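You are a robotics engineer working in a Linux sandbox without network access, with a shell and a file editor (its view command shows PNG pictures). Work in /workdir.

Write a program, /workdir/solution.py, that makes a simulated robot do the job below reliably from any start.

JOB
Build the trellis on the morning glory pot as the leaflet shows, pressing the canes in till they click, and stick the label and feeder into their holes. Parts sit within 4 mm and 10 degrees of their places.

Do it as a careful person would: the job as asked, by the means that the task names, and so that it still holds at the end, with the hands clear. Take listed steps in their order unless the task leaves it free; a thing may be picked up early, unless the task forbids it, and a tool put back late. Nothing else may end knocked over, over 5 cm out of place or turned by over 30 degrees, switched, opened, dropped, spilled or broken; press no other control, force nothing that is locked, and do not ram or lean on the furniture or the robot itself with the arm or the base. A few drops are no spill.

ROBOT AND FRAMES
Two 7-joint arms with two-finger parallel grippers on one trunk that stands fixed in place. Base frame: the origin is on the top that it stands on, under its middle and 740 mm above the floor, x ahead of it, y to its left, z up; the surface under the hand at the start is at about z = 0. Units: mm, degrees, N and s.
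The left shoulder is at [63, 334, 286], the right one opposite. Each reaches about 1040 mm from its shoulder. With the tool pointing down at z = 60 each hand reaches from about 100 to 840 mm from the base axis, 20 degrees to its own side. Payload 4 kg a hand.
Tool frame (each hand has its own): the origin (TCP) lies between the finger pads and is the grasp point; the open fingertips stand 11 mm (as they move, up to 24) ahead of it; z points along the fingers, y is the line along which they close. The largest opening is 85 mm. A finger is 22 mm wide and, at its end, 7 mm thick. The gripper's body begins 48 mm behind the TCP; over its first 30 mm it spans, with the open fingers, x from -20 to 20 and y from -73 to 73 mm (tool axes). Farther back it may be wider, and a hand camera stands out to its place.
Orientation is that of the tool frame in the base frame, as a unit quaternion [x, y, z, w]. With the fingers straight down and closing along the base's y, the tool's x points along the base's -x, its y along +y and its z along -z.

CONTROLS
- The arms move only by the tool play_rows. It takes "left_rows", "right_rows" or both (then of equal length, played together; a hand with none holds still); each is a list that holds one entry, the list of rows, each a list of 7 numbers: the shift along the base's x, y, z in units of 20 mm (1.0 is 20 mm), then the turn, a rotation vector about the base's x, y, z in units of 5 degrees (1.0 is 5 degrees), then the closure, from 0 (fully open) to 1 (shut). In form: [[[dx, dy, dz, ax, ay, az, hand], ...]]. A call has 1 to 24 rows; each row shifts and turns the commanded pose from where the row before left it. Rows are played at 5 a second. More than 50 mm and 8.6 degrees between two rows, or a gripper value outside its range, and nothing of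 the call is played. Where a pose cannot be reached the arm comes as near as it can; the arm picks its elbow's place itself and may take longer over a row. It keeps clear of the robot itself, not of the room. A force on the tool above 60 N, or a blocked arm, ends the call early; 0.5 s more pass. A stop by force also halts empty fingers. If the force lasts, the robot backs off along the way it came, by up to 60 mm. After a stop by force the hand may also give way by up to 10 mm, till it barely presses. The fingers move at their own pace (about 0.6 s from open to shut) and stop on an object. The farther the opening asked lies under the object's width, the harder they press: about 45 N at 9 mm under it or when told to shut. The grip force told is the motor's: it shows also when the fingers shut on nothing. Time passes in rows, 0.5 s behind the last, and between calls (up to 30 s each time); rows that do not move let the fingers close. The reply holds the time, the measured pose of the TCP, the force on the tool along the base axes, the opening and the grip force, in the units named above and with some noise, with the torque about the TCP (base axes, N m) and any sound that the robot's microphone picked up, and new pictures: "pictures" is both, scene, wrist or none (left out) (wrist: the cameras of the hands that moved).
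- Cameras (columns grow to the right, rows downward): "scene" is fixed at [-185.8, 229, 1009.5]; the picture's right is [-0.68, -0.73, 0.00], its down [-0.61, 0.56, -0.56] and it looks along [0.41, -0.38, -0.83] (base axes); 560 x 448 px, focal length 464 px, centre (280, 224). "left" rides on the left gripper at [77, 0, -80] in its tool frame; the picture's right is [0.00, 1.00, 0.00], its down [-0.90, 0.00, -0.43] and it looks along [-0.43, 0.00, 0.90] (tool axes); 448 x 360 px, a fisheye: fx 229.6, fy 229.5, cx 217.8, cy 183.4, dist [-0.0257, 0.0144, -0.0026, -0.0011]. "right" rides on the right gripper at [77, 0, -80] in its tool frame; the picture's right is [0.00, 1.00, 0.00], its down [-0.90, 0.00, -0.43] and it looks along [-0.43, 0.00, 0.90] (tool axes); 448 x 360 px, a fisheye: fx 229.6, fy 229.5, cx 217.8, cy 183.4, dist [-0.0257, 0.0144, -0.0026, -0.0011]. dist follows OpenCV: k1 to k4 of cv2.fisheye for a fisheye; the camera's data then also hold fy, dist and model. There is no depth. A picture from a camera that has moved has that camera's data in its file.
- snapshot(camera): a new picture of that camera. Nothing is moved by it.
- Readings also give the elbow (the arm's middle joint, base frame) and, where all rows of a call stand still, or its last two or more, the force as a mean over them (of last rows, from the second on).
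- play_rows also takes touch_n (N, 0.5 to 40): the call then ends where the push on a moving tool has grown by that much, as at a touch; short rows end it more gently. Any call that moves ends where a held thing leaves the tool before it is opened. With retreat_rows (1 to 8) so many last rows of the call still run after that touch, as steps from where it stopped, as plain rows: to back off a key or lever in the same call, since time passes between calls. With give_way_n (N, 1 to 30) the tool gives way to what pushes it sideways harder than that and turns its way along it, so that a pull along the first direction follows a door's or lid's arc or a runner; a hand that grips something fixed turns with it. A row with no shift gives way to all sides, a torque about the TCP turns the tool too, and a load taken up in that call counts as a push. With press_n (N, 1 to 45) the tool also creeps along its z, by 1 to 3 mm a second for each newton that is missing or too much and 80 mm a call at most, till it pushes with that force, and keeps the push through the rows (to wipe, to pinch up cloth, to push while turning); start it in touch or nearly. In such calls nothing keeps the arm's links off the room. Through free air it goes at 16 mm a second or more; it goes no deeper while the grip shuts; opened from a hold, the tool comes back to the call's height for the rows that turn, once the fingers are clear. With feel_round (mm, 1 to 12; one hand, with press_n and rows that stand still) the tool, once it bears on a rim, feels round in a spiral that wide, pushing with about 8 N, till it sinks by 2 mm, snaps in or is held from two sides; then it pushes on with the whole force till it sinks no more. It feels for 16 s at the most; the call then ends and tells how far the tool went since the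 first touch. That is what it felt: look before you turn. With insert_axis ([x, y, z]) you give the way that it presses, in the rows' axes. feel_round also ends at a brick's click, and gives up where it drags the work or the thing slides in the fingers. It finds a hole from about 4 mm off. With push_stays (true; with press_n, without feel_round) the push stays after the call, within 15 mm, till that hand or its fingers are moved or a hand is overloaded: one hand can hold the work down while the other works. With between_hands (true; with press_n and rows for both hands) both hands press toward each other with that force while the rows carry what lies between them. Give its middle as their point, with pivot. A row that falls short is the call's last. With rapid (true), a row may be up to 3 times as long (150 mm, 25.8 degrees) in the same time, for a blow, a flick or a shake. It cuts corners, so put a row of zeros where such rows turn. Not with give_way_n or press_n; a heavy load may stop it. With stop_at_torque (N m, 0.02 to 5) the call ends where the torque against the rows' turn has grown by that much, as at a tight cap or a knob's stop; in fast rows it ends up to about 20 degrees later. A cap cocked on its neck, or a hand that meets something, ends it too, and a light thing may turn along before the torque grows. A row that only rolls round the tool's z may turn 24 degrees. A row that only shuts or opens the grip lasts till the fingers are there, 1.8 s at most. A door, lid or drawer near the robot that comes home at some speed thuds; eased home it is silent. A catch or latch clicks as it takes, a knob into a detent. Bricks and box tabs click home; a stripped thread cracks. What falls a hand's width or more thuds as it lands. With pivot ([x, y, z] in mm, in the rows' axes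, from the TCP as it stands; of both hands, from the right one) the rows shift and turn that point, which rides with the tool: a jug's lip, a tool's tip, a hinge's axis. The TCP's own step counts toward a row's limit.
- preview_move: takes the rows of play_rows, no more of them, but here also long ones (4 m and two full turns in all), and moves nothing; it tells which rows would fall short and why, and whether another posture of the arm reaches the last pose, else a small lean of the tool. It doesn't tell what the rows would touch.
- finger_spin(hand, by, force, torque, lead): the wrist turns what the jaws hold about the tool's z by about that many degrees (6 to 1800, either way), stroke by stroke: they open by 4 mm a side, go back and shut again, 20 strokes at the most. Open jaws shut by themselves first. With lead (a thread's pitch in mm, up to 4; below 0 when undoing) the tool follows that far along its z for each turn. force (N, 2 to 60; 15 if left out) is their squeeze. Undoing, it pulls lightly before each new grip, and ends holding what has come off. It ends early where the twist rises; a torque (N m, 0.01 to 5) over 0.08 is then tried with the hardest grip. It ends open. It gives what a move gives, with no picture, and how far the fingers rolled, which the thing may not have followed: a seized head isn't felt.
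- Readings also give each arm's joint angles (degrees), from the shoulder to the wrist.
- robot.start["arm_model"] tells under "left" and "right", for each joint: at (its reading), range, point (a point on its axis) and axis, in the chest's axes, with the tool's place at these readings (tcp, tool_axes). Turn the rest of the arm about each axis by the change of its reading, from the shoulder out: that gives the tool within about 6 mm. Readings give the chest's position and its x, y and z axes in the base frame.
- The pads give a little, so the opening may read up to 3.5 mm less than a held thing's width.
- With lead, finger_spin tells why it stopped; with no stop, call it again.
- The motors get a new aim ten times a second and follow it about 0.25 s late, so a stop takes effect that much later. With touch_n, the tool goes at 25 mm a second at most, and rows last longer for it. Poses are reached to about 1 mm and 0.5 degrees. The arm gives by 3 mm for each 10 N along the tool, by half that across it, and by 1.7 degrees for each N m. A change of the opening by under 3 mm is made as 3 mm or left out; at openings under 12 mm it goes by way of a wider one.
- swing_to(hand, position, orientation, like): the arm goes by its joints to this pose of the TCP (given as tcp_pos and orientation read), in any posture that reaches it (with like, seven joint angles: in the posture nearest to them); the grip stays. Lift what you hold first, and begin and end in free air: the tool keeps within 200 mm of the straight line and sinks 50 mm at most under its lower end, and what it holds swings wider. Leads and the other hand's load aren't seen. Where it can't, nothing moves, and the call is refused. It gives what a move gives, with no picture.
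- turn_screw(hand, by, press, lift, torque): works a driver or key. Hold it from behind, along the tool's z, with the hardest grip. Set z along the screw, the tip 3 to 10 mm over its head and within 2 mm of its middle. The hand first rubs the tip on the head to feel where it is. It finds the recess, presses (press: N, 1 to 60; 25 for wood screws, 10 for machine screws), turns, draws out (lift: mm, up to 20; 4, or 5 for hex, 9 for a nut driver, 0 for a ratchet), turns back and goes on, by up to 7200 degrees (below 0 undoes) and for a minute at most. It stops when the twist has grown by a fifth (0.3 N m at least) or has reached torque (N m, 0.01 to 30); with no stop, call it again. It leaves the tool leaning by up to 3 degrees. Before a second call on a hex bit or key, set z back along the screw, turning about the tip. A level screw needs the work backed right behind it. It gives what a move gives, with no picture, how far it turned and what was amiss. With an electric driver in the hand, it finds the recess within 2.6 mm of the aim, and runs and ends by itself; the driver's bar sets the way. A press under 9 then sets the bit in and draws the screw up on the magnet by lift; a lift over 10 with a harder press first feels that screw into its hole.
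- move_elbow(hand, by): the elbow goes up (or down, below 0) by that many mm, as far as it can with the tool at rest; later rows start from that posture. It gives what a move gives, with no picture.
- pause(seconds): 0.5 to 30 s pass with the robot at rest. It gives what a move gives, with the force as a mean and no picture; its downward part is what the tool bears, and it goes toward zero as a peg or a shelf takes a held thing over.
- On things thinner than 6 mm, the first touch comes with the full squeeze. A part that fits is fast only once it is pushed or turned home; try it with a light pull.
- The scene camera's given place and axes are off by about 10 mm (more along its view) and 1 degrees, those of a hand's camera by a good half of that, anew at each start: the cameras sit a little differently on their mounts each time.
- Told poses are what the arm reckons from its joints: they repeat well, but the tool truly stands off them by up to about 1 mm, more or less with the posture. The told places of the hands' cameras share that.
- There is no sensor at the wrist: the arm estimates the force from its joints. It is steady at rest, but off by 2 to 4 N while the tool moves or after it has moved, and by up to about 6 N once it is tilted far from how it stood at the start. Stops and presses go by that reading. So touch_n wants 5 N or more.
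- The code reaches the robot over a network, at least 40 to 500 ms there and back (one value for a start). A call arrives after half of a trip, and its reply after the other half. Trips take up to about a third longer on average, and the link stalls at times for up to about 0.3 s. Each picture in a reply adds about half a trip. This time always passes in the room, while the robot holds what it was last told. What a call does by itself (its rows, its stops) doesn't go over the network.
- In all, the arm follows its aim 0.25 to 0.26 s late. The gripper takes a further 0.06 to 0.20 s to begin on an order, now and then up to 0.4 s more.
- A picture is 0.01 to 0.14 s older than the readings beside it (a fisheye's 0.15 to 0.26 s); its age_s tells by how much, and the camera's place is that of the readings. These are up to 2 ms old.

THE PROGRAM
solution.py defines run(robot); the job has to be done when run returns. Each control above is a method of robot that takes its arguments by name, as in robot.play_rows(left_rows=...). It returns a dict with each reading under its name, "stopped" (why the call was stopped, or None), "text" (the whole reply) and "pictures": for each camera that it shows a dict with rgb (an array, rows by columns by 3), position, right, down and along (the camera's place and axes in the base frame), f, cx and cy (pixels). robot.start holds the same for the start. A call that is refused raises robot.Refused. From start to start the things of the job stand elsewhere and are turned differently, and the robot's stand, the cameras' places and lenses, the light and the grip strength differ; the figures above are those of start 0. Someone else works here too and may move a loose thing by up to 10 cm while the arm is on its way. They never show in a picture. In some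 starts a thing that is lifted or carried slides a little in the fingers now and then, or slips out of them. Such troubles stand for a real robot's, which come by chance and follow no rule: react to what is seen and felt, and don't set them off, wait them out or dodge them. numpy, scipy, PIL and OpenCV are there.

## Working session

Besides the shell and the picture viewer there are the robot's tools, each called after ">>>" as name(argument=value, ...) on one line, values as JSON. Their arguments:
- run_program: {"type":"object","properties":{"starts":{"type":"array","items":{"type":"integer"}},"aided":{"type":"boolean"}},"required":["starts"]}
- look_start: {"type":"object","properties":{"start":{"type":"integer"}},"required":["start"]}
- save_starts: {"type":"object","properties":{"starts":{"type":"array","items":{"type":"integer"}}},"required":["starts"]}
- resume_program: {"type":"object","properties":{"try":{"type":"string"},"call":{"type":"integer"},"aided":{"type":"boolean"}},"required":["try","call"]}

Start 0 reads:
time: 0.0
left_tcp_pos: [460.2, -2.4, 396.4]
left_orientation: [0.0, 1.0, 0.0, 0.0]
left_contact_force: [0.0, 0.0, 0.0]
left_wrist_torque: [0.0, 0.0, 0.0]
left_grip_width: 85.3
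left_finger_force: 0.1
left_joint angles: [34.4, 30.6, -11.4, 49.4, 5.9, 100.4, 136.8]
left_elbow: [238.9, 214.0, 649.0]
right_tcp_pos: [448.4, -473.3, 363.3]
right_orientation: [0.0, 1.0, -0.001, 0.0]
right_contact_force: [0.0, 0.0, 0.0]
right_wrist_torque: [0.0, 0.0, 0.0]
right_grip_width: 85.3
right_finger_force: 0.1
right_joint angles: [20.0, 18.4, 57.7, 81.6, -15.4, 88.4, -143.3]
right_elbow: [192.0, -291.0, 683.0]
chest position: [-0.0, 0.0, 285.9]
chest axes: [[1.0, 0.0, 0.0], [0.0, 1.0, 0.0], [0.0, 0.0, 1.0]]
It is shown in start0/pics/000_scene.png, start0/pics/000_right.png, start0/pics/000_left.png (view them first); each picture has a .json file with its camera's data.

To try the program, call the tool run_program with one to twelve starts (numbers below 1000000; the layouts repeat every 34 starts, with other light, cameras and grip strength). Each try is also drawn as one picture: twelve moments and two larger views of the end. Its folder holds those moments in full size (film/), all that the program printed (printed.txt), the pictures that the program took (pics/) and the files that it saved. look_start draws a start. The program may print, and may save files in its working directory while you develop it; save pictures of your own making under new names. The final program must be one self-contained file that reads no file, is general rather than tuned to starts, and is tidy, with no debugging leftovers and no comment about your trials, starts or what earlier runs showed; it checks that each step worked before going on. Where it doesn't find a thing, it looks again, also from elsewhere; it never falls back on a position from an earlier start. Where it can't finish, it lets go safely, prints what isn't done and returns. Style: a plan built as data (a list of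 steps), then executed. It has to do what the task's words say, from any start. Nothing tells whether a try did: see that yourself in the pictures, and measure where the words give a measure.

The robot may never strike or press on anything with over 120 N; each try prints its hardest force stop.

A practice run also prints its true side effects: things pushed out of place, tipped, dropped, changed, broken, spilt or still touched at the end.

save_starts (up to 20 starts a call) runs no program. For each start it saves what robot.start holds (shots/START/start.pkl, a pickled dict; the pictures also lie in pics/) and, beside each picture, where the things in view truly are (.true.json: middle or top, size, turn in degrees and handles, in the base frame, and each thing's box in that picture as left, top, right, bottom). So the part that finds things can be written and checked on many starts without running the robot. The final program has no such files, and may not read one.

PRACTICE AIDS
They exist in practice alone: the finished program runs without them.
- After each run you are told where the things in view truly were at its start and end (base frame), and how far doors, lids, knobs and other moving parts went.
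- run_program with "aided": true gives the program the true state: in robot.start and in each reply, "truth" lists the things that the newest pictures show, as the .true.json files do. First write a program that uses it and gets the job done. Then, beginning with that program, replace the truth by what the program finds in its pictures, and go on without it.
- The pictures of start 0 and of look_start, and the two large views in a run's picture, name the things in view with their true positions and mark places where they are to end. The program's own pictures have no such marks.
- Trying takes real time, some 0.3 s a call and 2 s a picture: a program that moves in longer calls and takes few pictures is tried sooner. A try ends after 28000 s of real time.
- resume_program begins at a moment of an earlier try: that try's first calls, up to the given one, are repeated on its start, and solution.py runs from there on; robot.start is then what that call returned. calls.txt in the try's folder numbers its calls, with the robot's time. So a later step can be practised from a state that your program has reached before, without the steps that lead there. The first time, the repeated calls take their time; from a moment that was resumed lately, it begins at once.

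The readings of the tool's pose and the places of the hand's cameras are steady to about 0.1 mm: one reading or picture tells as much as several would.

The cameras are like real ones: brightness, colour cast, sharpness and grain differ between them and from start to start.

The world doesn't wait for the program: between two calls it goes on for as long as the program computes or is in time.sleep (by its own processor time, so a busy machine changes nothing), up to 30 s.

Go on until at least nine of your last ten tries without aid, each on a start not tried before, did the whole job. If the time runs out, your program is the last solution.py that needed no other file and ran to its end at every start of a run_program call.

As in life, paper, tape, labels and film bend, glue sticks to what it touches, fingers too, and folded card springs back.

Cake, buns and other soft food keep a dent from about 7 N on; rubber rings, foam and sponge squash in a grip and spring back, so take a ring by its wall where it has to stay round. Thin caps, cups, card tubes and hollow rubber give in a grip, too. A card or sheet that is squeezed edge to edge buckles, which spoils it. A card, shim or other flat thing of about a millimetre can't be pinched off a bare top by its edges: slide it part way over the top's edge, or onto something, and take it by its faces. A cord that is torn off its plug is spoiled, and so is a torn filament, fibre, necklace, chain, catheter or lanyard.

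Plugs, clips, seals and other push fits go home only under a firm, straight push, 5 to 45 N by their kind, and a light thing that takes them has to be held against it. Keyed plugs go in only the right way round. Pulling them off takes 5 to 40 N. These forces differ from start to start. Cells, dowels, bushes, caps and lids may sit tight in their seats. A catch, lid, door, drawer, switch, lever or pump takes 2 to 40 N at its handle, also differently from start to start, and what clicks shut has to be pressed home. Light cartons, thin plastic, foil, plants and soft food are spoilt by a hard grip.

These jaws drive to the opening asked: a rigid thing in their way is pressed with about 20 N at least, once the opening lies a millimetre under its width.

```bash
cd /workdir; ls -laR . | head -60; for f in start0/pics/*.json; do echo $f; cat $f; echo; done; nproc; free -g; python3 -c "import cv2, scipy, numpy; print(cv2.__version__, scipy.__version__, numpy.__version__)"
```

```text
.:
total 16
drwxr-xr-x  4 agent agent 4096 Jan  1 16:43 .
drwxr-xr-x 22 root  root  4096 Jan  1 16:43 ..
drwxr-xr-x  2 agent agent 4096 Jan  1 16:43 pics
drwxr-xr-x  3 agent agent 4096 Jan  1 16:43 start0

./pics:
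total 8
drwxr-xr-x 2 agent agent 4096 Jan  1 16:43 .
drwxr-xr-x 4 agent agent 4096 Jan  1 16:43 ..

./start0:
total 12
drwxr-xr-x 3 agent agent 4096 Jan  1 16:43 .
drwxr-xr-x 4 agent agent 4096 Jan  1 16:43 ..
drwxr-xr-x 2 agent agent 4096 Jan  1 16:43 pics

./start0/pics:
total 1004
drwxr-xr-x 2 agent agent   4096 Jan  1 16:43 .
drwxr-xr-x 3 agent agent   4096 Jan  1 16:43 ..
-rw-r--r-- 1 agent agent    269 Jan  1  1970 000_left.json
-rw-r--r-- 1 agent agent 275284 Jan  1  1970 000_left.png
-rw-r--r-- 1 agent agent    272 Jan  1  1970 000_right.json
-rw-r--r-- 1 agent agent 266148 Jan  1  1970 000_right.png
-rw-r--r-- 1 agent agent    197 Jan  1  1970 000_scene.json
-rw-r--r-- 1 agent agent 460592 Jan  1  1970 000_scene.png
start0/pics/000_left.json
{"position": [383.7, -1.1, 476.0], "right": [-0.0021, 1.0, 0.0002], "down": [0.9026, 0.0019, 0.4306], "along": [0.4306, 0.0011, -0.9026], "f": 229.6, "cx": 217.8, "cy": 183.4, "fy": 229.5, "dist": [-0.0257, 0.0144, -0.0026, -0.0011], "model": "fisheye", "age_s": 0.244}
start0/pics/000_right.json
{"position": [370.4, -473.6, 444.3], "right": [-0.0018, 1.0, -0.0005], "down": [0.9024, 0.0018, 0.4308], "along": [0.4308, 0.0003, -0.9025], "f": 229.6, "cx": 217.8, "cy": 183.4, "fy": 229.5, "dist": [-0.0257, 0.0144, -0.0026, -0.0011], "model": "fisheye", "age_s": 0.205}
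start0/pics/000_scene.json
{"position": [-185.8, 229.0, 1009.5], "right": [-0.6787, -0.7344, 0.0], "down": [-0.6075, 0.5614, -0.562], "along": [0.4127, -0.3814, -0.8271], "f": 464.3, "cx": 280.0, "cy": 224.0, "age_s": 0.068}
2
               total        used        free      shared  buff/cache   available
Mem:               3           0           3           0           0           3
Swap:              0           0           0
4.12.0 1.16.1 2.3.5
```

View /workdir/start0/pics/000_scene.png

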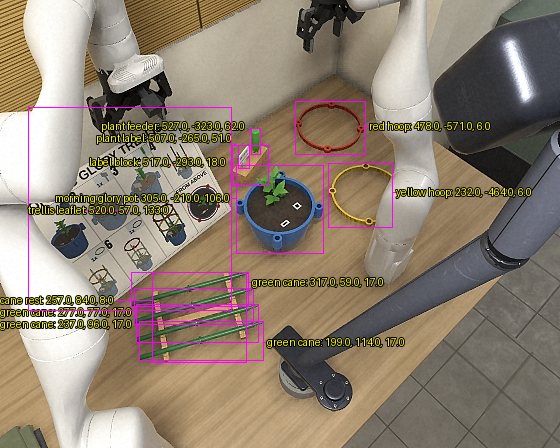

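View /workdir/start0/pics/000_right.png

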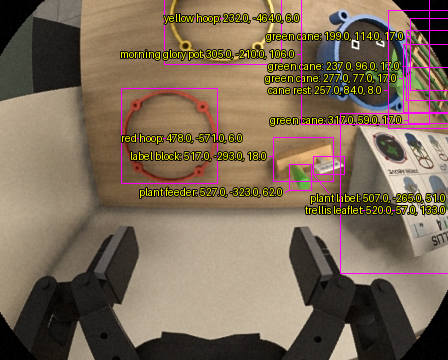

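View /workdir/start0/pics/000_left.png

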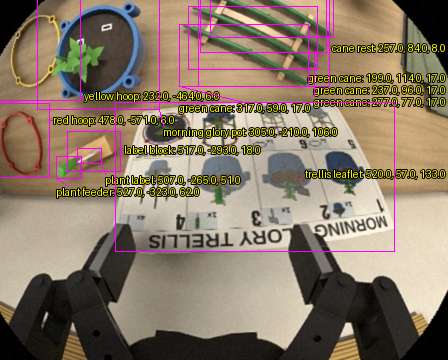

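>>> save_starts(starts=[0,1,2,3,4,5,6,7,8,9,10,11,12,13,14,15,16,17,18,19])

```text
shots/0: start.pkl, pics/000_scene.true.json, pics/000_right.true.json, pics/000_left.true.json
shots/1: start.pkl, pics/000_scene.true.json, pics/000_right.true.json, pics/000_left.true.json
shots/2: start.pkl, pics/000_scene.true.json, pics/000_right.true.json, pics/000_left.true.json
shots/3: start.pkl, pics/000_scene.true.json, pics/000_right.true.json, pics/000_left.true.json
shots/4: start.pkl, pics/000_scene.true.json, pics/000_right.true.json, pics/000_left.true.json
shots/5: start.pkl, pics/000_scene.true.json, pics/000_right.true.json, pics/000_left.true.json
shots/6: start.pkl, pics/000_scene.true.json, pics/000_right.true.json, pics/000_left.true.json
shots/7: start.pkl, pics/000_scene.true.json, pics/000_right.true.json, pics/000_left.true.json
shots/8: start.pkl, pics/000_scene.true.json, pics/000_right.true.json, pics/000_left.true.json
shots/9: start.pkl, pics/000_scene.true.json, pics/000_right.true.json, pics/000_left.true.json
shots/10: start.pkl, pics/000_scene.true.json, pics/000_right.true.json, pics/000_left.true.json
shots/11: start.pkl, pics/000_scene.true.json, pics/000_right.true.json, pics/000_left.true.json
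shots/12: start.pkl, pics/000_scene.true.json, pics/000_right.true.json, pics/000_left.true.json
shots/13: start.pkl, pics/000_scene.true.json, pics/000_right.true.json, pics/000_left.true.json
shots/14: start.pkl, pics/000_scene.true.json, pics/000_right.true.json, pics/000_left.true.json
shots/15: start.pkl, pics/000_scene.true.json, pics/000_right.true.json, pics/000_left.true.json
shots/16: start.pkl, pics/000_scene.true.json, pics/000_right.true.json, pics/000_left.true.json
shots/17: start.pkl, pics/000_scene.true.json, pics/000_right.true.json, pics/000_left.true.json
shots/18: start.pkl, pics/000_scene.true.json, pics/000_right.true.json, pics/000_left.true.json
shots/19: start.pkl, pics/000_scene.true.json, pics/000_right.true.json, pics/000_left.true.json
```

```bash
cd /workdir; ls shots/0 shots/0/pics; cat shots/0/pics/000_scene.true.json; echo; python3 -c "
import pickle
d=pickle.load(open('shots/0/start.pkl','rb'))
for k,v in d.items():
    if k=='pictures':
        for c,p in v.items(): print(c,{a:(b if a!='rgb' else b.shape) for a,b in p.items()})
    else: print(k,v)
"
```

```text
shots/0:
pics
start.pkl

shots/0/pics:
000_left.json
000_left.png
000_left.true.json
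000_right.json
000_right.png
000_right.true.json
000_scene.json
000_scene.png
000_scene.true.json
{"time_s": 0.0, "things": [{"name": "yellow hoop", "centre": [232.0, -464.0, 6.0], "size": [193.0, 193.0, 12.0], "yaw": 179.0, "tilt": 0, "foot_top_z": [0.0, 12.0], "box": [328, 163, 392, 227]}, {"name": "red hoop", "centre": [478.0, -571.0, 6.0], "size": [193.0, 193.0, 12.0], "yaw": 86.0, "tilt": 0, "foot_top_z": [0.0, 12.0], "box": [295, 101, 365, 154]}, {"name": "plant label", "centre": [507.0, -265.0, 51.0], "size": [50.0, 3.0, 89.0], "yaw": -71.0, "tilt": 0, "foot_top_z": [6.0, 95.0], "box": [238, 145, 249, 168]}, {"name": "plant feeder", "centre": [527.0, -323.0, 62.0], "size": [23.0, 23.0, 112.0], "yaw": -71.0, "tilt": 2, "foot_top_z": [6.0, 118.0], "box": [251, 128, 260, 154]}, {"name": "green cane", "centre": [199.0, 114.0, 17.0], "size": [17.0, 17.0, 275.0], "yaw": 155.0, "tilt": 90, "foot_top_z": [7.0, 27.0], "box": [139, 321, 263, 360]}, {"name": "green cane", "centre": [237.0, 96.0, 17.0], "size": [17.0, 17.0, 275.0], "yaw": -25.0, "tilt": 90, "foot_top_z": [7.0, 27.0], "box": [136, 304, 258, 342]}, {"name": "green cane", "centre": [277.0, 77.0, 17.0], "size": [17.0, 17.0, 275.0], "yaw": -25.0, "tilt": 90, "foot_top_z": [7.0, 27.0], "box": [134, 288, 253, 324]}, {"name": "green cane", "centre": [317.0, 59.0, 17.0], "size": [17.0, 17.0, 275.0], "yaw": -25.0, "tilt": 90, "foot_top_z": [7.0, 27.0], "box": [131, 272, 248, 306]}, {"name": "trellis leaflet", "centre": [520.0, 57.0, 133.0], "size": [420.0, 193.0, 265.0], "yaw": -87.0, "tilt": 0, "foot_top_z": [0.0, 265.0], "box": [28, 107, 231, 310]}, {"name": "label block", "centre": [517.0, -293.0, 18.0], "size": [120.0, 44.0, 36.0], "yaw": -71.0, "tilt": 0, "foot_top_z": [0.0, 36.0], "box": [232, 145, 268, 185]}, {"name":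 "morning glory pot", "centre": [305.0, -210.0, 106.0], "size": [166.0, 166.0, 211.0], "yaw": -90.0, "tilt": 0, "foot_top_z": [0.0, 211.0], "box": [236, 165, 323, 253]}, {"name": "cane rest", "centre": [257.0, 84.0, 8.0], "size": [182.0, 170.0, 16.0], "yaw": -115.0, "tilt": 0, "foot_top_z": [0.0, 16.0], "box": [152, 272, 246, 362]}]}
stopped None
text time: 0.0
left_tcp_pos: [460.2, -2.4, 396.4]
left_orientation: [0.0, 1.0, 0.0, 0.0]
left_contact_force: [0.0, 0.0, 0.0]
left_wrist_torque: [0.0, 0.0, 0.0]
left_grip_width: 85.3
left_finger_force: 0.1
left_joint angles: [34.4, 30.6, -11.4, 49.4, 5.9, 100.4, 136.8]
left_elbow: [238.9, 214.0, 649.0]
right_tcp_pos: [448.4, -473.3, 363.3]
right_orientation: [0.0, 1.0, -0.001, 0.0]
right_contact_force: [0.0, 0.0, 0.0]
right_wrist_torque: [0.0, 0.0, 0.0]
right_grip_width: 85.3
right_finger_force: 0.1
right_joint angles: [20.0, 18.4, 57.7, 81.6, -15.4, 88.4, -143.3]
right_elbow: [192.0, -291.0, 683.0]
chest position: [-0.0, 0.0, 285.9]
chest axes: [[1.0, 0.0, 0.0], [0.0, 1.0, 0.0], [0.0, 0.0, 1.0]]
time 0.0
left_tcp_pos [460.2, -2.4, 396.4]
left_orientation [0.0, 1.0, 0.0, 0.0]
left_contact_force [0.0, 0.0, 0.0]
left_wrist_torque [0.0, 0.0, 0.0]
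left_grip_width 85.3
left_finger_force 0.1
left_joint angles [34.4, 30.6, -11.4, 49.4, 5.9, 100.4, 136.8]
left_elbow [238.9, 214.0, 649.0]
right_tcp_pos [448.4, -473.3, 363.3]
right_orientation [0.0, 1.0, -0.001, 0.0]
right_contact_force [0.0, 0.0, 0.0]
right_wrist_torque [0.0, 0.0, 0.0]
right_grip_width 85.3
right_finger_force 0.1
right_joint angles [20.0, 18.4, 57.7, 81.6, -15.4, 88.4, -143.3]
right_elbow [192.0, -291.0, 683.0]
chest position [-0.0, 0.0, 285.9]
chest axes [[1.0, 0.0, 0.0], [0.0, 1.0, 0.0], [0.0, 0.0, 1.0]]
scene {'position': array([-185.8,  229. , 1009.5]), 'right': array([-0.6787, -0.7344,  0.    ]), 'down': array([-0.6075,  0.5614, -0.562 ]), 'along': array([ 0.4127, -0.3814, -0.8271]), 'f': 464.3, 'cx': 280.0, 'cy': 224.0, 'age_s': 0.068, 'rgb': (448, 560, 3)}
right {'position': array([ 370.4, -473.6,  444.3]), 'right': array([-1.8e-03,  1.0e+00, -5.0e-04]), 'down': array([0.9024, 0.0018, 0.4308]), 'along': array([ 4.308e-01,  3.000e-04, -9.025e-01]), 'f': 229.6, 'cx': 217.8, 'cy': 183.4, 'fy': 229.5, 'dist': array([-0.0257,  0.0144, -0.0026, -0.0011]), 'model': 'fisheye', 'age_s': 0.205, 'rgb': (360, 448, 3)}
left {'position': array([383.7,  -1.1, 476. ]), 'right': array([-2.1e-03,  1.0e+00,  2.0e-04]), 'down': array([0.9026, 0.0019, 0.4306]), 'along': array([ 0.4306,  0.0011, -0.9026]), 'f': 229.6, 'cx': 217.8, 'cy': 183.4, 'fy': 229.5, 'dist': array([-0.0257,  0.0144, -0.0026, -0.0011]), 'model': 'fisheye', 'age_s': 0.244, 'rgb': (360, 448, 3)}
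arm_model {'left': {'at': [34.42, 30.64, -11.38, 49.38, 5.87, 100.42, 136.8], 'range': [[-175.0, 175.0], [-126.0, 126.0], [-175.0, 175.0], [2.0, 145.0], [-175.0, 175.0], [-117.0, 117.0], [-175.0, 175.0]], 'point': [[60.0, 330.0, -128.3], [63.0, 334.4, 0.0], [155.1, 279.1, 181.0], [239.1, 213.9, 362.7], [384.1, 69.1, 401.1], [460.0, -2.3, 420.2], [459.9, -2.5, 252.8]], 'axis': [[0.0, 0.0, -1.0], [0.5653, 0.8249, 0.0], [0.4203, -0.2881, 0.8604], [0.6943, 0.7127, -0.1006], [0.7171, -0.6731, 0.1809], [0.6844, 0.7291, 0.0], [0.0001, -0.0001, -1.0]], 'slides': [False, False, False, False, False, False, False], 'tcp': [459.9, -2.5, 110.7], 'tool_axes': [[-1.0, -0.0003, -0.0001], [-0.0003, 1.0, -0.0001], [0.0001, -0.0001, -1.0]]}, 'right': {'at': [20.03, 18.4, 57.66, 81.56, -15.43, 88.37, -143.31], 'range': [[-175.0, 175.0], [-126.0, 126.0], [-175.0, 175.0], [2.0, 145.0], [-175.0, 175.0], [-117.0, 117.0], [-175.0, 175.0]], 'point': [[60.0, -330.0, -128.3], [61.8, -335.0, 0.0], [126.4, -318.3, 199.7], [192.4, -290.6, 397.6], [363.1, -410.1, 390.1], [448.1, -473.3, 387.2], [448.3, -473.3, 219.7]], 'axis': [[0.0, 0.0, 1.0], [-0.3425, 0.9395, 0.0], [-0.2965, -0.1081, -0.9489], [0.5699, 0.7772, -0.2666], [-0.8015, 0.5973, 0.0278], [0.5975, 0.8019, -0.0006], [-0.0001, 0.0009, 1.0]], 'slides': [False, False, False, False, False, False, False], 'tcp': [448.3, -473.4, 77.7], 'tool_axes': [[-1.0, 0.0, -0.0001], [0.0, 1.0, -0.0009], [0.0001, -0.0009, -1.0]]}}
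```

>>> save_starts(starts=[20,21,22,23,24,25,26,27,28,29,30,31,32,33])

```text
shots/20: start.pkl, pics/000_scene.true.json, pics/000_right.true.json, pics/000_left.true.json
shots/21: start.pkl, pics/000_scene.true.json, pics/000_right.true.json, pics/000_left.true.json
shots/22: start.pkl, pics/000_scene.true.json, pics/000_right.true.json, pics/000_left.true.json
shots/23: start.pkl, pics/000_scene.true.json, pics/000_right.true.json, pics/000_left.true.json
shots/24: start.pkl, pics/000_scene.true.json, pics/000_right.true.json, pics/000_left.true.json
shots/25: start.pkl, pics/000_scene.true.json, pics/000_right.true.json, pics/000_left.true.json
shots/26: start.pkl, pics/000_scene.true.json, pics/000_right.true.json, pics/000_left.true.json
shots/27: start.pkl, pics/000_scene.true.json, pics/000_right.true.json, pics/000_left.true.json
shots/28: start.pkl, pics/000_scene.true.json, pics/000_right.true.json, pics/000_left.true.json
shots/29: start.pkl, pics/000_scene.true.json, pics/000_right.true.json, pics/000_left.true.json
shots/30: start.pkl, pics/000_scene.true.json, pics/000_right.true.json, pics/000_left.true.json
shots/31: start.pkl, pics/000_scene.true.json, pics/000_right.true.json, pics/000_left.true.json
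shots/32: start.pkl, pics/000_scene.true.json, pics/000_right.true.json, pics/000_left.true.json
shots/33: start.pkl, pics/000_scene.true.json, pics/000_right.true.json, pics/000_left.true.json
```

```bash
cd /workdir; mkdir -p dev v; cat > dev/summ.py <<'E'
import json,pickle,glob
for s in range(34):
    T={}
    d=pickle.load(open(f'shots/{s}/start.pkl','rb'))
    for c in ['scene','left','right']:
        for t in json.load(open(f'shots/{s}/pics/000_{c}.true.json'))['things']:
            T[(t['name'],tuple(t['centre']))]=t
    print('==',s,d['left_tcp_pos'],d['right_tcp_pos'],d['pictures']['scene']['position'],d['chest position'],d['arm_model']['left']['point'][1])
    for k,t in sorted(T.items()):
        print('   ',t['name'],t['centre'],t['size'],t['yaw'],t['tilt'])
E
python3 dev/summ.py | head -190
python3 -c "
from PIL import Image
for k in range(3):
    W=Image.new('RGB',(560*4,448*3))
    for i in range(12):
        s=k*12+i
        if s<34: W.paste(Image.open(f'shots/{s}/pics/000_scene.png'),(560*(i%4),448*(i//4)))
    W.save(f'v/sc{k}.png')
"
```

```text
== 0 [460.2, -2.4, 396.4] [448.4, -473.3, 363.3] [-185.8  229.  1009.5] [-0.0, 0.0, 285.9] [63.0, 334.4, 0.0]
    cane rest [257.0, 84.0, 8.0] [182.0, 170.0, 16.0] -115.0 0
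    green cane [199.0, 114.0, 17.0] [17.0, 17.0, 275.0] 155.0 90
    green cane [237.0, 96.0, 17.0] [17.0, 17.0, 275.0] -25.0 90
    green cane [277.0, 77.0, 17.0] [17.0, 17.0, 275.0] -25.0 90
    green cane [317.0, 59.0, 17.0] [17.0, 17.0, 275.0] -25.0 90
    label block [517.0, -293.0, 18.0] [120.0, 44.0, 36.0] -71.0 0
    morning glory pot [305.0, -210.0, 106.0] [166.0, 166.0, 211.0] -90.0 0
    plant feeder [527.0, -323.0, 62.0] [23.0, 23.0, 112.0] -71.0 2
    plant label [507.0, -265.0, 51.0] [50.0, 3.0, 89.0] -71.0 0
    red hoop [478.0, -571.0, 6.0] [193.0, 193.0, 12.0] 86.0 0
    trellis leaflet [520.0, 57.0, 133.0] [420.0, 193.0, 265.0] -87.0 0
    yellow hoop [232.0, -464.0, 6.0] [193.0, 193.0, 12.0] 179.0 0
== 1 [447.6, 394.8, 329.4] [375.2, -25.0, 372.2] [-358.9  987.5 1060.5] [-0.0, 0.1, 285.9] [64.8, 327.6, 0.0]
    cane rest [324.0, 374.0, 8.0] [182.0, 170.0, 16.0] -90.0 0
    green cane [259.0, 377.0, 17.0] [17.0, 17.0, 275.0] 180.0 90
    green cane [301.0, 377.0, 17.0] [17.0, 17.0, 275.0] 0.0 90
    green cane [345.0, 377.0, 17.0] [17.0, 17.0, 275.0] 0.0 90
    green cane [389.0, 377.0, 17.0] [17.0, 17.0, 275.0] 0.0 90
    label block [581.0, 36.0, 18.0] [120.0, 44.0, 36.0] -71.0 0
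    morning glory pot [355.0, 90.0, 106.0] [166.0, 166.0, 211.0] -90.0 0
    plant feeder [591.0, 6.0, 62.0] [23.0, 23.0, 112.0] -71.0 2
    plant label [571.0, 65.0, 51.0] [50.0, 3.0, 89.0] -71.0 0
    red hoop [527.0, -224.0, 6.0] [193.0, 193.0, 12.0] -148.0 0
    trellis leaflet [561.0, 475.0, 133.0] [420.0, 193.0, 265.0] -81.0 0
    yellow hoop [252.0, -212.0, 6.0] [193.0, 193.0, 12.0] 18.0 0
== 2 [457.2, -45.1, 381.8] [333.0, -472.4, 391.2] [-1873.5 -1854.2  1371.2] [0.1, 0.1, 285.6] [63.8, 333.8, 0.0]
    green cane [151.0, 81.0, 17.0] [17.0, 17.0, 275.0] 173.0 90
    green cane [192.0, 76.0, 17.0] [17.0, 17.0, 275.0] -7.0 90
    green cane [236.0, 71.0, 17.0] [17.0, 17.0, 275.0] -7.0 90
    green cane [280.0, 65.0, 17.0] [17.0, 17.0, 275.0] -7.0 90
    label block [535.0, -378.0, 18.0] [120.0, 44.0, 36.0] -70.0 0
    morning glory pot [405.0, -210.0, 106.0] [166.0, 166.0, 211.0] -90.0 0
    plant feeder [546.0, -408.0, 62.0] [23.0, 23.0, 112.0] -70.0 2
    plant label [525.0, -349.0, 51.0] [50.0, 3.0, 89.0] -70.0 0
    red hoop [550.0, -610.0, 6.0] [193.0, 193.0, 12.0] -9.0 0
    trellis leaflet [547.0, 151.0, 133.0] [420.0, 193.0, 265.0] -97.0 0
    yellow hoop [312.0, -466.0, 6.0] [193.0, 193.0, 12.0] -81.0 0
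== 3 [453.6, -75.0, 393.7] [374.5, -502.9, 391.1] [  -51.5 -1349.9   963.7] [-0.1, 0.1, 285.7] [64.1, 333.5, 0.0]
    cane rest [274.0, -339.0, 8.0] [182.0, 170.0, 16.0] -82.0 0
    green cane [210.0, -346.0, 17.0] [17.0, 17.0, 275.0] -172.0 90
    green cane [251.0, -340.0, 17.0] [17.0, 17.0, 275.0] 8.0 90
    green cane [295.0, -334.0, 17.0] [17.0, 17.0, 275.0] 8.0 90
    green cane [338.0, -327.0, 17.0] [17.0, 17.0, 275.0] 8.0 90
    morning glory pot [405.0, -610.0, 106.0] [166.0, 166.0, 211.0] -90.0 0
    plant feeder [520.0, -803.0, 62.0] [23.0, 23.0, 112.0] -116.0 2
    plant label [547.0, -748.0, 51.0] [50.0, 3.0, 89.0] -116.0 0
    red hoop [562.0, -1009.0, 6.0] [193.0, 193.0, 12.0] 139.0 0
    trellis leaflet [598.0, -263.0, 133.0] [420.0, 193.0, 265.0] -77.0 0
    yellow hoop [177.0, -683.0, 6.0] [193.0, 193.0, 12.0] 108.0 0
== 4 [537.4, -81.4, 313.9] [377.1, -543.8, 317.3] [  -46.5 -1314.9   878.3] [-0.0, -0.1, 285.8] [63.2, 334.3, 0.0]
    cane rest [249.0, -300.0, 8.0] [182.0, 170.0, 16.0] -87.0 0
    green cane [184.0, -300.0, 17.0] [17.0, 17.0, 275.0] -177.0 90
    green cane [226.0, -298.0, 17.0] [17.0, 17.0, 275.0] 3.0 90
    green cane [270.0, -296.0, 17.0] [17.0, 17.0, 275.0] 3.0 90
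    green cane [314.0, -294.0, 17.0] [17.0, 17.0, 275.0] 3.0 90
    label block [641.0, -636.0, 18.0] [120.0, 44.0, 36.0] -124.0 0
    morning glory pot [405.0, -610.0, 106.0] [166.0, 166.0, 211.0] -90.0 0
    plant feeder [623.0, -662.0, 62.0] [23.0, 23.0, 112.0] -124.0 2
    plant label [658.0, -611.0, 51.0] [50.0, 3.0, 89.0] -124.0 0
    red hoop [498.0, -949.0, 6.0] [193.0, 193.0, 12.0] -70.0 0
    trellis leaflet [572.0, -278.0, 133.0] [420.0, 193.0, 265.0] -75.0 0
    yellow hoop [170.0, -741.0, 6.0] [193.0, 193.0, 12.0] 122.0 0
== 5 [413.9, 352.8, 352.1] [376.0, -20.6, 337.7] [ -76.8  -58.3 1209. ] [-0.1, -0.2, 285.8] [65.0, 327.9, 0.0]
    cane rest [298.0, 329.0, 8.0] [182.0, 170.0, 16.0] -83.0 0
    green cane [233.0, 323.0, 17.0] [17.0, 17.0, 275.0] -173.0 90
    green cane [275.0, 328.0, 17.0] [17.0, 17.0, 275.0] 7.0 90
    green cane [319.0, 334.0, 17.0] [17.0, 17.0, 275.0] 7.0 90
    green cane [362.0, 340.0, 17.0] [17.0, 17.0, 275.0] 7.0 90
    label block [520.0, -120.0, 18.0] [120.0, 44.0, 36.0] -107.0 0
    morning glory pot [405.0, 90.0, 106.0] [166.0, 166.0, 211.0] -90.0 0
    plant feeder [510.0, -151.0, 62.0] [23.0, 23.0, 112.0] -107.0 2
    plant label [529.0, -92.0, 51.0] [50.0, 3.0, 89.0] -107.0 0
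    red hoop [603.0, -333.0, 6.0] [193.0, 193.0, 12.0] -93.0 0
    trellis leaflet [568.0, 474.0, 133.0] [420.0, 193.0, 265.0] -83.0 0
    yellow hoop [314.0, -155.0, 6.0] [193.0, 193.0, 12.0] 2.0 0
== 6 [541.3, -48.8, 301.7] [411.9, -427.5, 365.5] [ -77.6 -375.8 1205.3] [-0.2, 0.1, 285.7] [63.4, 334.2, 0.0]
    green cane [154.0, 84.0, 17.0] [17.0, 17.0, 275.0] 168.0 90
    green cane [196.0, 74.0, 17.0] [17.0, 17.0, 275.0] -12.0 90
    green cane [239.0, 65.0, 17.0] [17.0, 17.0, 275.0] -12.0 90
    green cane [281.0, 55.0, 17.0] [17.0, 17.0, 275.0] -12.0 90
    label block [579.0, -320.0, 18.0] [120.0, 44.0, 36.0] -74.0 0
    morning glory pot [405.0, -210.0, 106.0] [166.0, 166.0, 211.0] -90.0 0
    plant feeder [588.0, -351.0, 62.0] [23.0, 23.0, 112.0] -74.0 2
    plant label [571.0, -291.0, 51.0] [50.0, 3.0, 89.0] -74.0 0
    red hoop [586.0, -584.0, 6.0] [193.0, 193.0, 12.0] -81.0 0
    trellis leaflet [573.0, 109.0, 133.0] [420.0, 193.0, 265.0] -93.0 0
    yellow hoop [349.0, -501.0, 6.0] [193.0, 193.0, 12.0] -89.0 0
== 7 [459.3, -23.4, 383.0] [463.7, -475.7, 316.7] [-502.4 -835.4  559.8] [0.0, 0.1, 285.8] [63.2, 334.3, 0.0]
    cane rest [239.0, 55.0, 8.0] [182.0, 170.0, 16.0] -118.0 0
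    green cane [183.0, 88.0, 17.0] [17.0, 17.0, 275.0] 152.0 90
    green cane [220.0, 68.0, 17.0] [17.0, 17.0, 275.0] -28.0 90
    green cane [259.0, 48.0, 17.0] [17.0, 17.0, 275.0] -28.0 90
    green cane [298.0, 27.0, 17.0] [17.0, 17.0, 275.0] -28.0 90
    label block [615.0, -251.0, 18.0] [120.0, 44.0, 36.0] -104.0 0
    morning glory pot [405.0, -210.0, 106.0] [166.0, 166.0, 211.0] -90.0 0
    plant feeder [607.0, -281.0, 62.0] [23.0, 23.0, 112.0] -104.0 2
    plant label [622.0, -222.0, 51.0] [50.0, 3.0, 89.0] -104.0 0
    red hoop [559.0, -565.0, 6.0] [193.0, 193.0, 12.0] -45.0 0
    trellis leaflet [560.0, 172.0, 133.0] [420.0, 193.0, 265.0] -96.0 0
    yellow hoop [343.0, -454.0, 6.0] [193.0, 193.0, 12.0] -71.0 0
== 8 [467.9, 476.2, 299.2] [375.6, -27.0, 305.2] [ 38.3 956.2 757.4] [0.3, 0.1, 285.8] [61.1, 335.3, 0.0]
    cane rest [302.0, 422.0, 8.0] [182.0, 170.0, 16.0] -67.0 0
    green cane [241.0, 399.0, 17.0] [17.0, 17.0, 275.0] -157.0 90
    green cane [280.0, 415.0, 17.0] [17.0, 17.0, 275.0] 23.0 90
    green cane [320.0, 432.0, 17.0] [17.0, 17.0, 275.0] 23.0 90
    green cane [361.0, 449.0, 17.0] [17.0, 17.0, 275.0] 23.0 90
    label block [565.0, -92.0, 18.0] [120.0, 44.0, 36.0] -93.0 0
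    morning glory pot [405.0, 90.0, 106.0] [166.0, 166.0, 211.0] -90.0 0
    plant feeder [562.0, -124.0, 62.0] [23.0, 23.0, 112.0] -93.0 2
    plant label [566.0, -62.0, 51.0] [50.0, 3.0, 89.0] -93.0 0
    red hoop [569.0, -300.0, 6.0] [193.0, 193.0, 12.0] 165.0 0
    trellis leaflet [553.0, 435.0, 133.0] [420.0, 193.0, 265.0] -90.0 0
    yellow hoop [279.0, -160.0, 6.0] [193.0, 193.0, 12.0] -67.0 0
== 9 [455.0, -65.5, 396.2] [416.6, -536.9, 291.9] [-398.3  418.7 1151.6] [0.1, -0.2, 285.8] [63.9, 333.7, 0.0]
    green cane [151.0, -176.0, 17.0] [17.0, 17.0, 275.0] -172.0 90
    green cane [193.0, -171.0, 17.0] [17.0, 17.0, 275.0] 8.0 90
    green cane [237.0, -165.0, 17.0] [17.0, 17.0, 275.0] 8.0 90
    green cane [280.0, -159.0, 17.0] [17.0, 17.0, 275.0] 8.0 90
    label block [490.0, -586.0, 18.0] [120.0, 44.0, 36.0] -77.0 0
    morning glory pot [405.0, -410.0, 106.0] [166.0, 166.0, 211.0] -90.0 0
    plant feeder [497.0, -617.0, 62.0] [23.0, 23.0, 112.0] -77.0 2
    plant label [483.0, -557.0, 51.0] [50.0, 3.0, 89.0] -77.0 0
    red hoop [584.0, -800.0, 6.0] [193.0, 193.0, 12.0] 26.0 0
    trellis leaflet [600.0, -79.0, 133.0] [420.0, 193.0, 265.0] -85.0 0
    yellow hoop [146.0, -654.0, 6.0] [193.0, 193.0, 12.0] -46.0 0
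== 10 [498.1, 470.9, 313.1] [459.9, 5.6, 361.5] [-723.  1089.5 1375.8] [-0.1, -0.1, 285.7] [61.7, 335.1, 0.0]
    cane rest [309.0, 393.0, 8.0] [182.0, 170.0, 16.0] -76.0 0
    green cane [245.0, 379.0, 17.0] [17.0, 17.0, 275.0] -166.0 90
    green cane [286.0, 390.0, 17.0] [17.0, 17.0, 275.0] 14.0 90
    green cane [329.0, 400.0, 17.0] [17.0, 17.0, 275.0] 14.0 90
    green cane [371.0, 411.0, 17.0] [17.0, 17.0, 275.0] 14.0 90
    label block [450.0, -145.0, 18.0] [120.0, 44.0, 36.0] -71.0 0
    morning glory pot [405.0, 90.0, 106.0] [166.0, 166.0, 211.0] -90.0 0
    plant feeder [460.0, -175.0, 62.0] [23.0, 23.0, 112.0] -71.0 2
    plant label [440.0, -116.0, 51.0] [50.0, 3.0, 89.0] -71.0 0
    red hoop [507.0, -337.0, 6.0] [193.0, 193.0, 12.0] -87.0 0
    trellis leaflet [543.0, 462.0, 133.0] [420.0, 193.0, 265.0] -85.0 0
    yellow hoop [178.0, -75.0, 6.0] [193.0, 193.0, 12.0] -176.0 0
== 11 [455.3, 590.0, 310.6] [375.8, 18.9, 350.0] [ -39.6 1050.5 1272.2] [-0.1, -0.1, 285.7] [58.8, 335.2, 0.0]
    cane rest [304.0, 385.0, 8.0] [182.0, 170.0, 16.0] -94.0 0
    green cane [240.0, 392.0, 17.0] [17.0, 17.0, 275.0] 176.0 90
    green cane [282.0, 389.0, 17.0] [17.0, 17.0, 275.0] -4.0 90
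    green cane [326.0, 386.0, 17.0] [17.0, 17.0, 275.0] -4.0 90
    green cane [370.0, 383.0, 17.0] [17.0, 17.0, 275.0] -4.0 90
    label block [605.0, 79.0, 18.0] [120.0, 44.0, 36.0] -128.0 0
    morning glory pot [405.0, 140.0, 106.0] [166.0, 166.0, 211.0] -90.0 0
    plant feeder [585.0, 54.0, 62.0] [23.0, 23.0, 112.0] -128.0 2
    plant label [624.0, 103.0, 51.0] [50.0, 3.0, 89.0] -128.0 0
    red hoop [547.0, -172.0, 6.0] [193.0, 193.0, 12.0] 111.0 0
    trellis leaflet [559.0, 521.0, 133.0] [420.0, 193.0, 265.0] -100.0 0
    yellow hoop [225.0, -110.0, 6.0] [193.0, 193.0, 12.0] -78.0 0
== 12 [456.6, 429.7, 332.1] [374.8, 23.3, 266.0] [ 80.5 849.7 984.1] [-0.1, 0.1, 285.9] [61.9, 335.0, 0.0]
    cane rest [299.0, 396.0, 8.0] [182.0, 170.0, 16.0] -91.0 0
    green cane [234.0, 399.0, 17.0] [17.0, 17.0, 275.0] 179.0 90
    green cane [276.0, 399.0, 17.0] [17.0, 17.0, 275.0] -1.0 90
    green cane [320.0, 398.0, 17.0] [17.0, 17.0, 275.0] -1.0 90
    green cane [364.0, 397.0, 17.0] [17.0, 17.0, 275.0] -1.0 90
    label block [572.0, 21.0, 18.0] [120.0, 44.0, 36.0] -107.0 0
    morning glory pot [405.0, 140.0, 106.0] [166.0, 166.0, 211.0] -90.0 0
    plant feeder [563.0, -9.0, 62.0] [23.0, 23.0, 112.0] -107.0 2
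    plant label [581.0, 50.0, 51.0] [50.0, 3.0, 89.0] -107.0 0
    red hoop [581.0, -192.0, 6.0] [193.0, 193.0, 12.0] -21.0 0
    trellis leaflet [638.0, 501.0, 133.0] [420.0, 193.0, 265.0] -91.0 0
    yellow hoop [301.0, -103.0, 6.0] [193.0, 193.0, 12.0] -79.0 0
== 13 [370.5, -66.1, 397.2] [382.1, -449.5, 391.2] [-381.6  990.7 1381.1] [-0.1, -0.2, 285.8] [64.3, 333.2, 0.0]
    cane rest [203.0, 56.0, 8.0] [182.0, 170.0, 16.0] -103.0 0
    green cane [140.0, 72.0, 17.0] [17.0, 17.0, 275.0] 167.0 90
    green cane [181.0, 63.0, 17.0] [17.0, 17.0, 275.0] -13.0 90
    green cane [224.0, 53.0, 17.0] [17.0, 17.0, 275.0] -13.0 90
    green cane [267.0, 44.0, 17.0] [17.0, 17.0, 275.0] -13.0 90
    label block [439.0, -427.0, 18.0] [120.0, 44.0, 36.0] -84.0 0
    morning glory pot [355.0, -260.0, 106.0] [166.0, 166.0, 211.0] -90.0 0
    plant feeder [442.0, -459.0, 62.0] [23.0, 23.0, 112.0] -84.0 2
    plant label [436.0, -397.0, 51.0] [50.0, 3.0, 89.0] -84.0 0
    red hoop [458.0, -621.0, 6.0] [193.0, 193.0, 12.0] -84.0 0
    trellis leaflet [572.0, 93.0, 133.0] [420.0, 193.0, 265.0] -94.0 0
    yellow hoop [186.0, -587.0, 6.0] [193.0, 193.0, 12.0] -45.0 0
== 14 [409.0, 358.3, 376.5] [375.3, -28.6, 306.0] [-210.6 -837.6 1098.3] [-0.0, 0.2, 286.0] [65.1, 328.2, 0.0]
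    cane rest [306.0, 351.0, 8.0] [182.0, 170.0, 16.0] -100.0 0
    green cane [242.0, 365.0, 17.0] [17.0, 17.0, 275.0] 170.0 90
    green cane [284.0, 358.0, 17.0] [17.0, 17.0, 275.0] -10.0 90
    green cane [327.0, 350.0, 17.0] [17.0, 17.0, 275.0] -10.0 90
    green cane [371.0, 343.0, 17.0] [17.0, 17.0, 275.0] -10.0 90
    label block [566.0, -35.0, 18.0] [120.0, 44.0, 36.0] -117.0 0
    morning glory pot [405.0, 90.0, 106.0] [166.0, 166.0, 211.0] -90.0 0
    plant feeder [551.0, -63.0, 62.0] [23.0, 23.0, 112.0] -117.0 2
    plant label [579.0, -8.0, 51.0] [50.0, 3.0, 89.0] -117.0 0
    red hoop [558.0, -264.0, 6.0] [193.0, 193.0, 12.0] 79.0 0
    trellis leaflet [562.0, 476.0, 133.0] [420.0, 193.0, 265.0] -84.0 0Traceback (most recent call last):
  File "/workdir/dev/summ.py", line 10, in <module>
    print('   ',t['name'],t['centre'],t['size'],t['yaw'],t['tilt'])
    ~~~~~^^^^^^^^^^^^^^^^^^^^^^^^^^^^^^^^^^^^^^^^^^^^^^^^^^^^^^^^^^
BrokenPipeError: [Errno 32] Broken pipe
```

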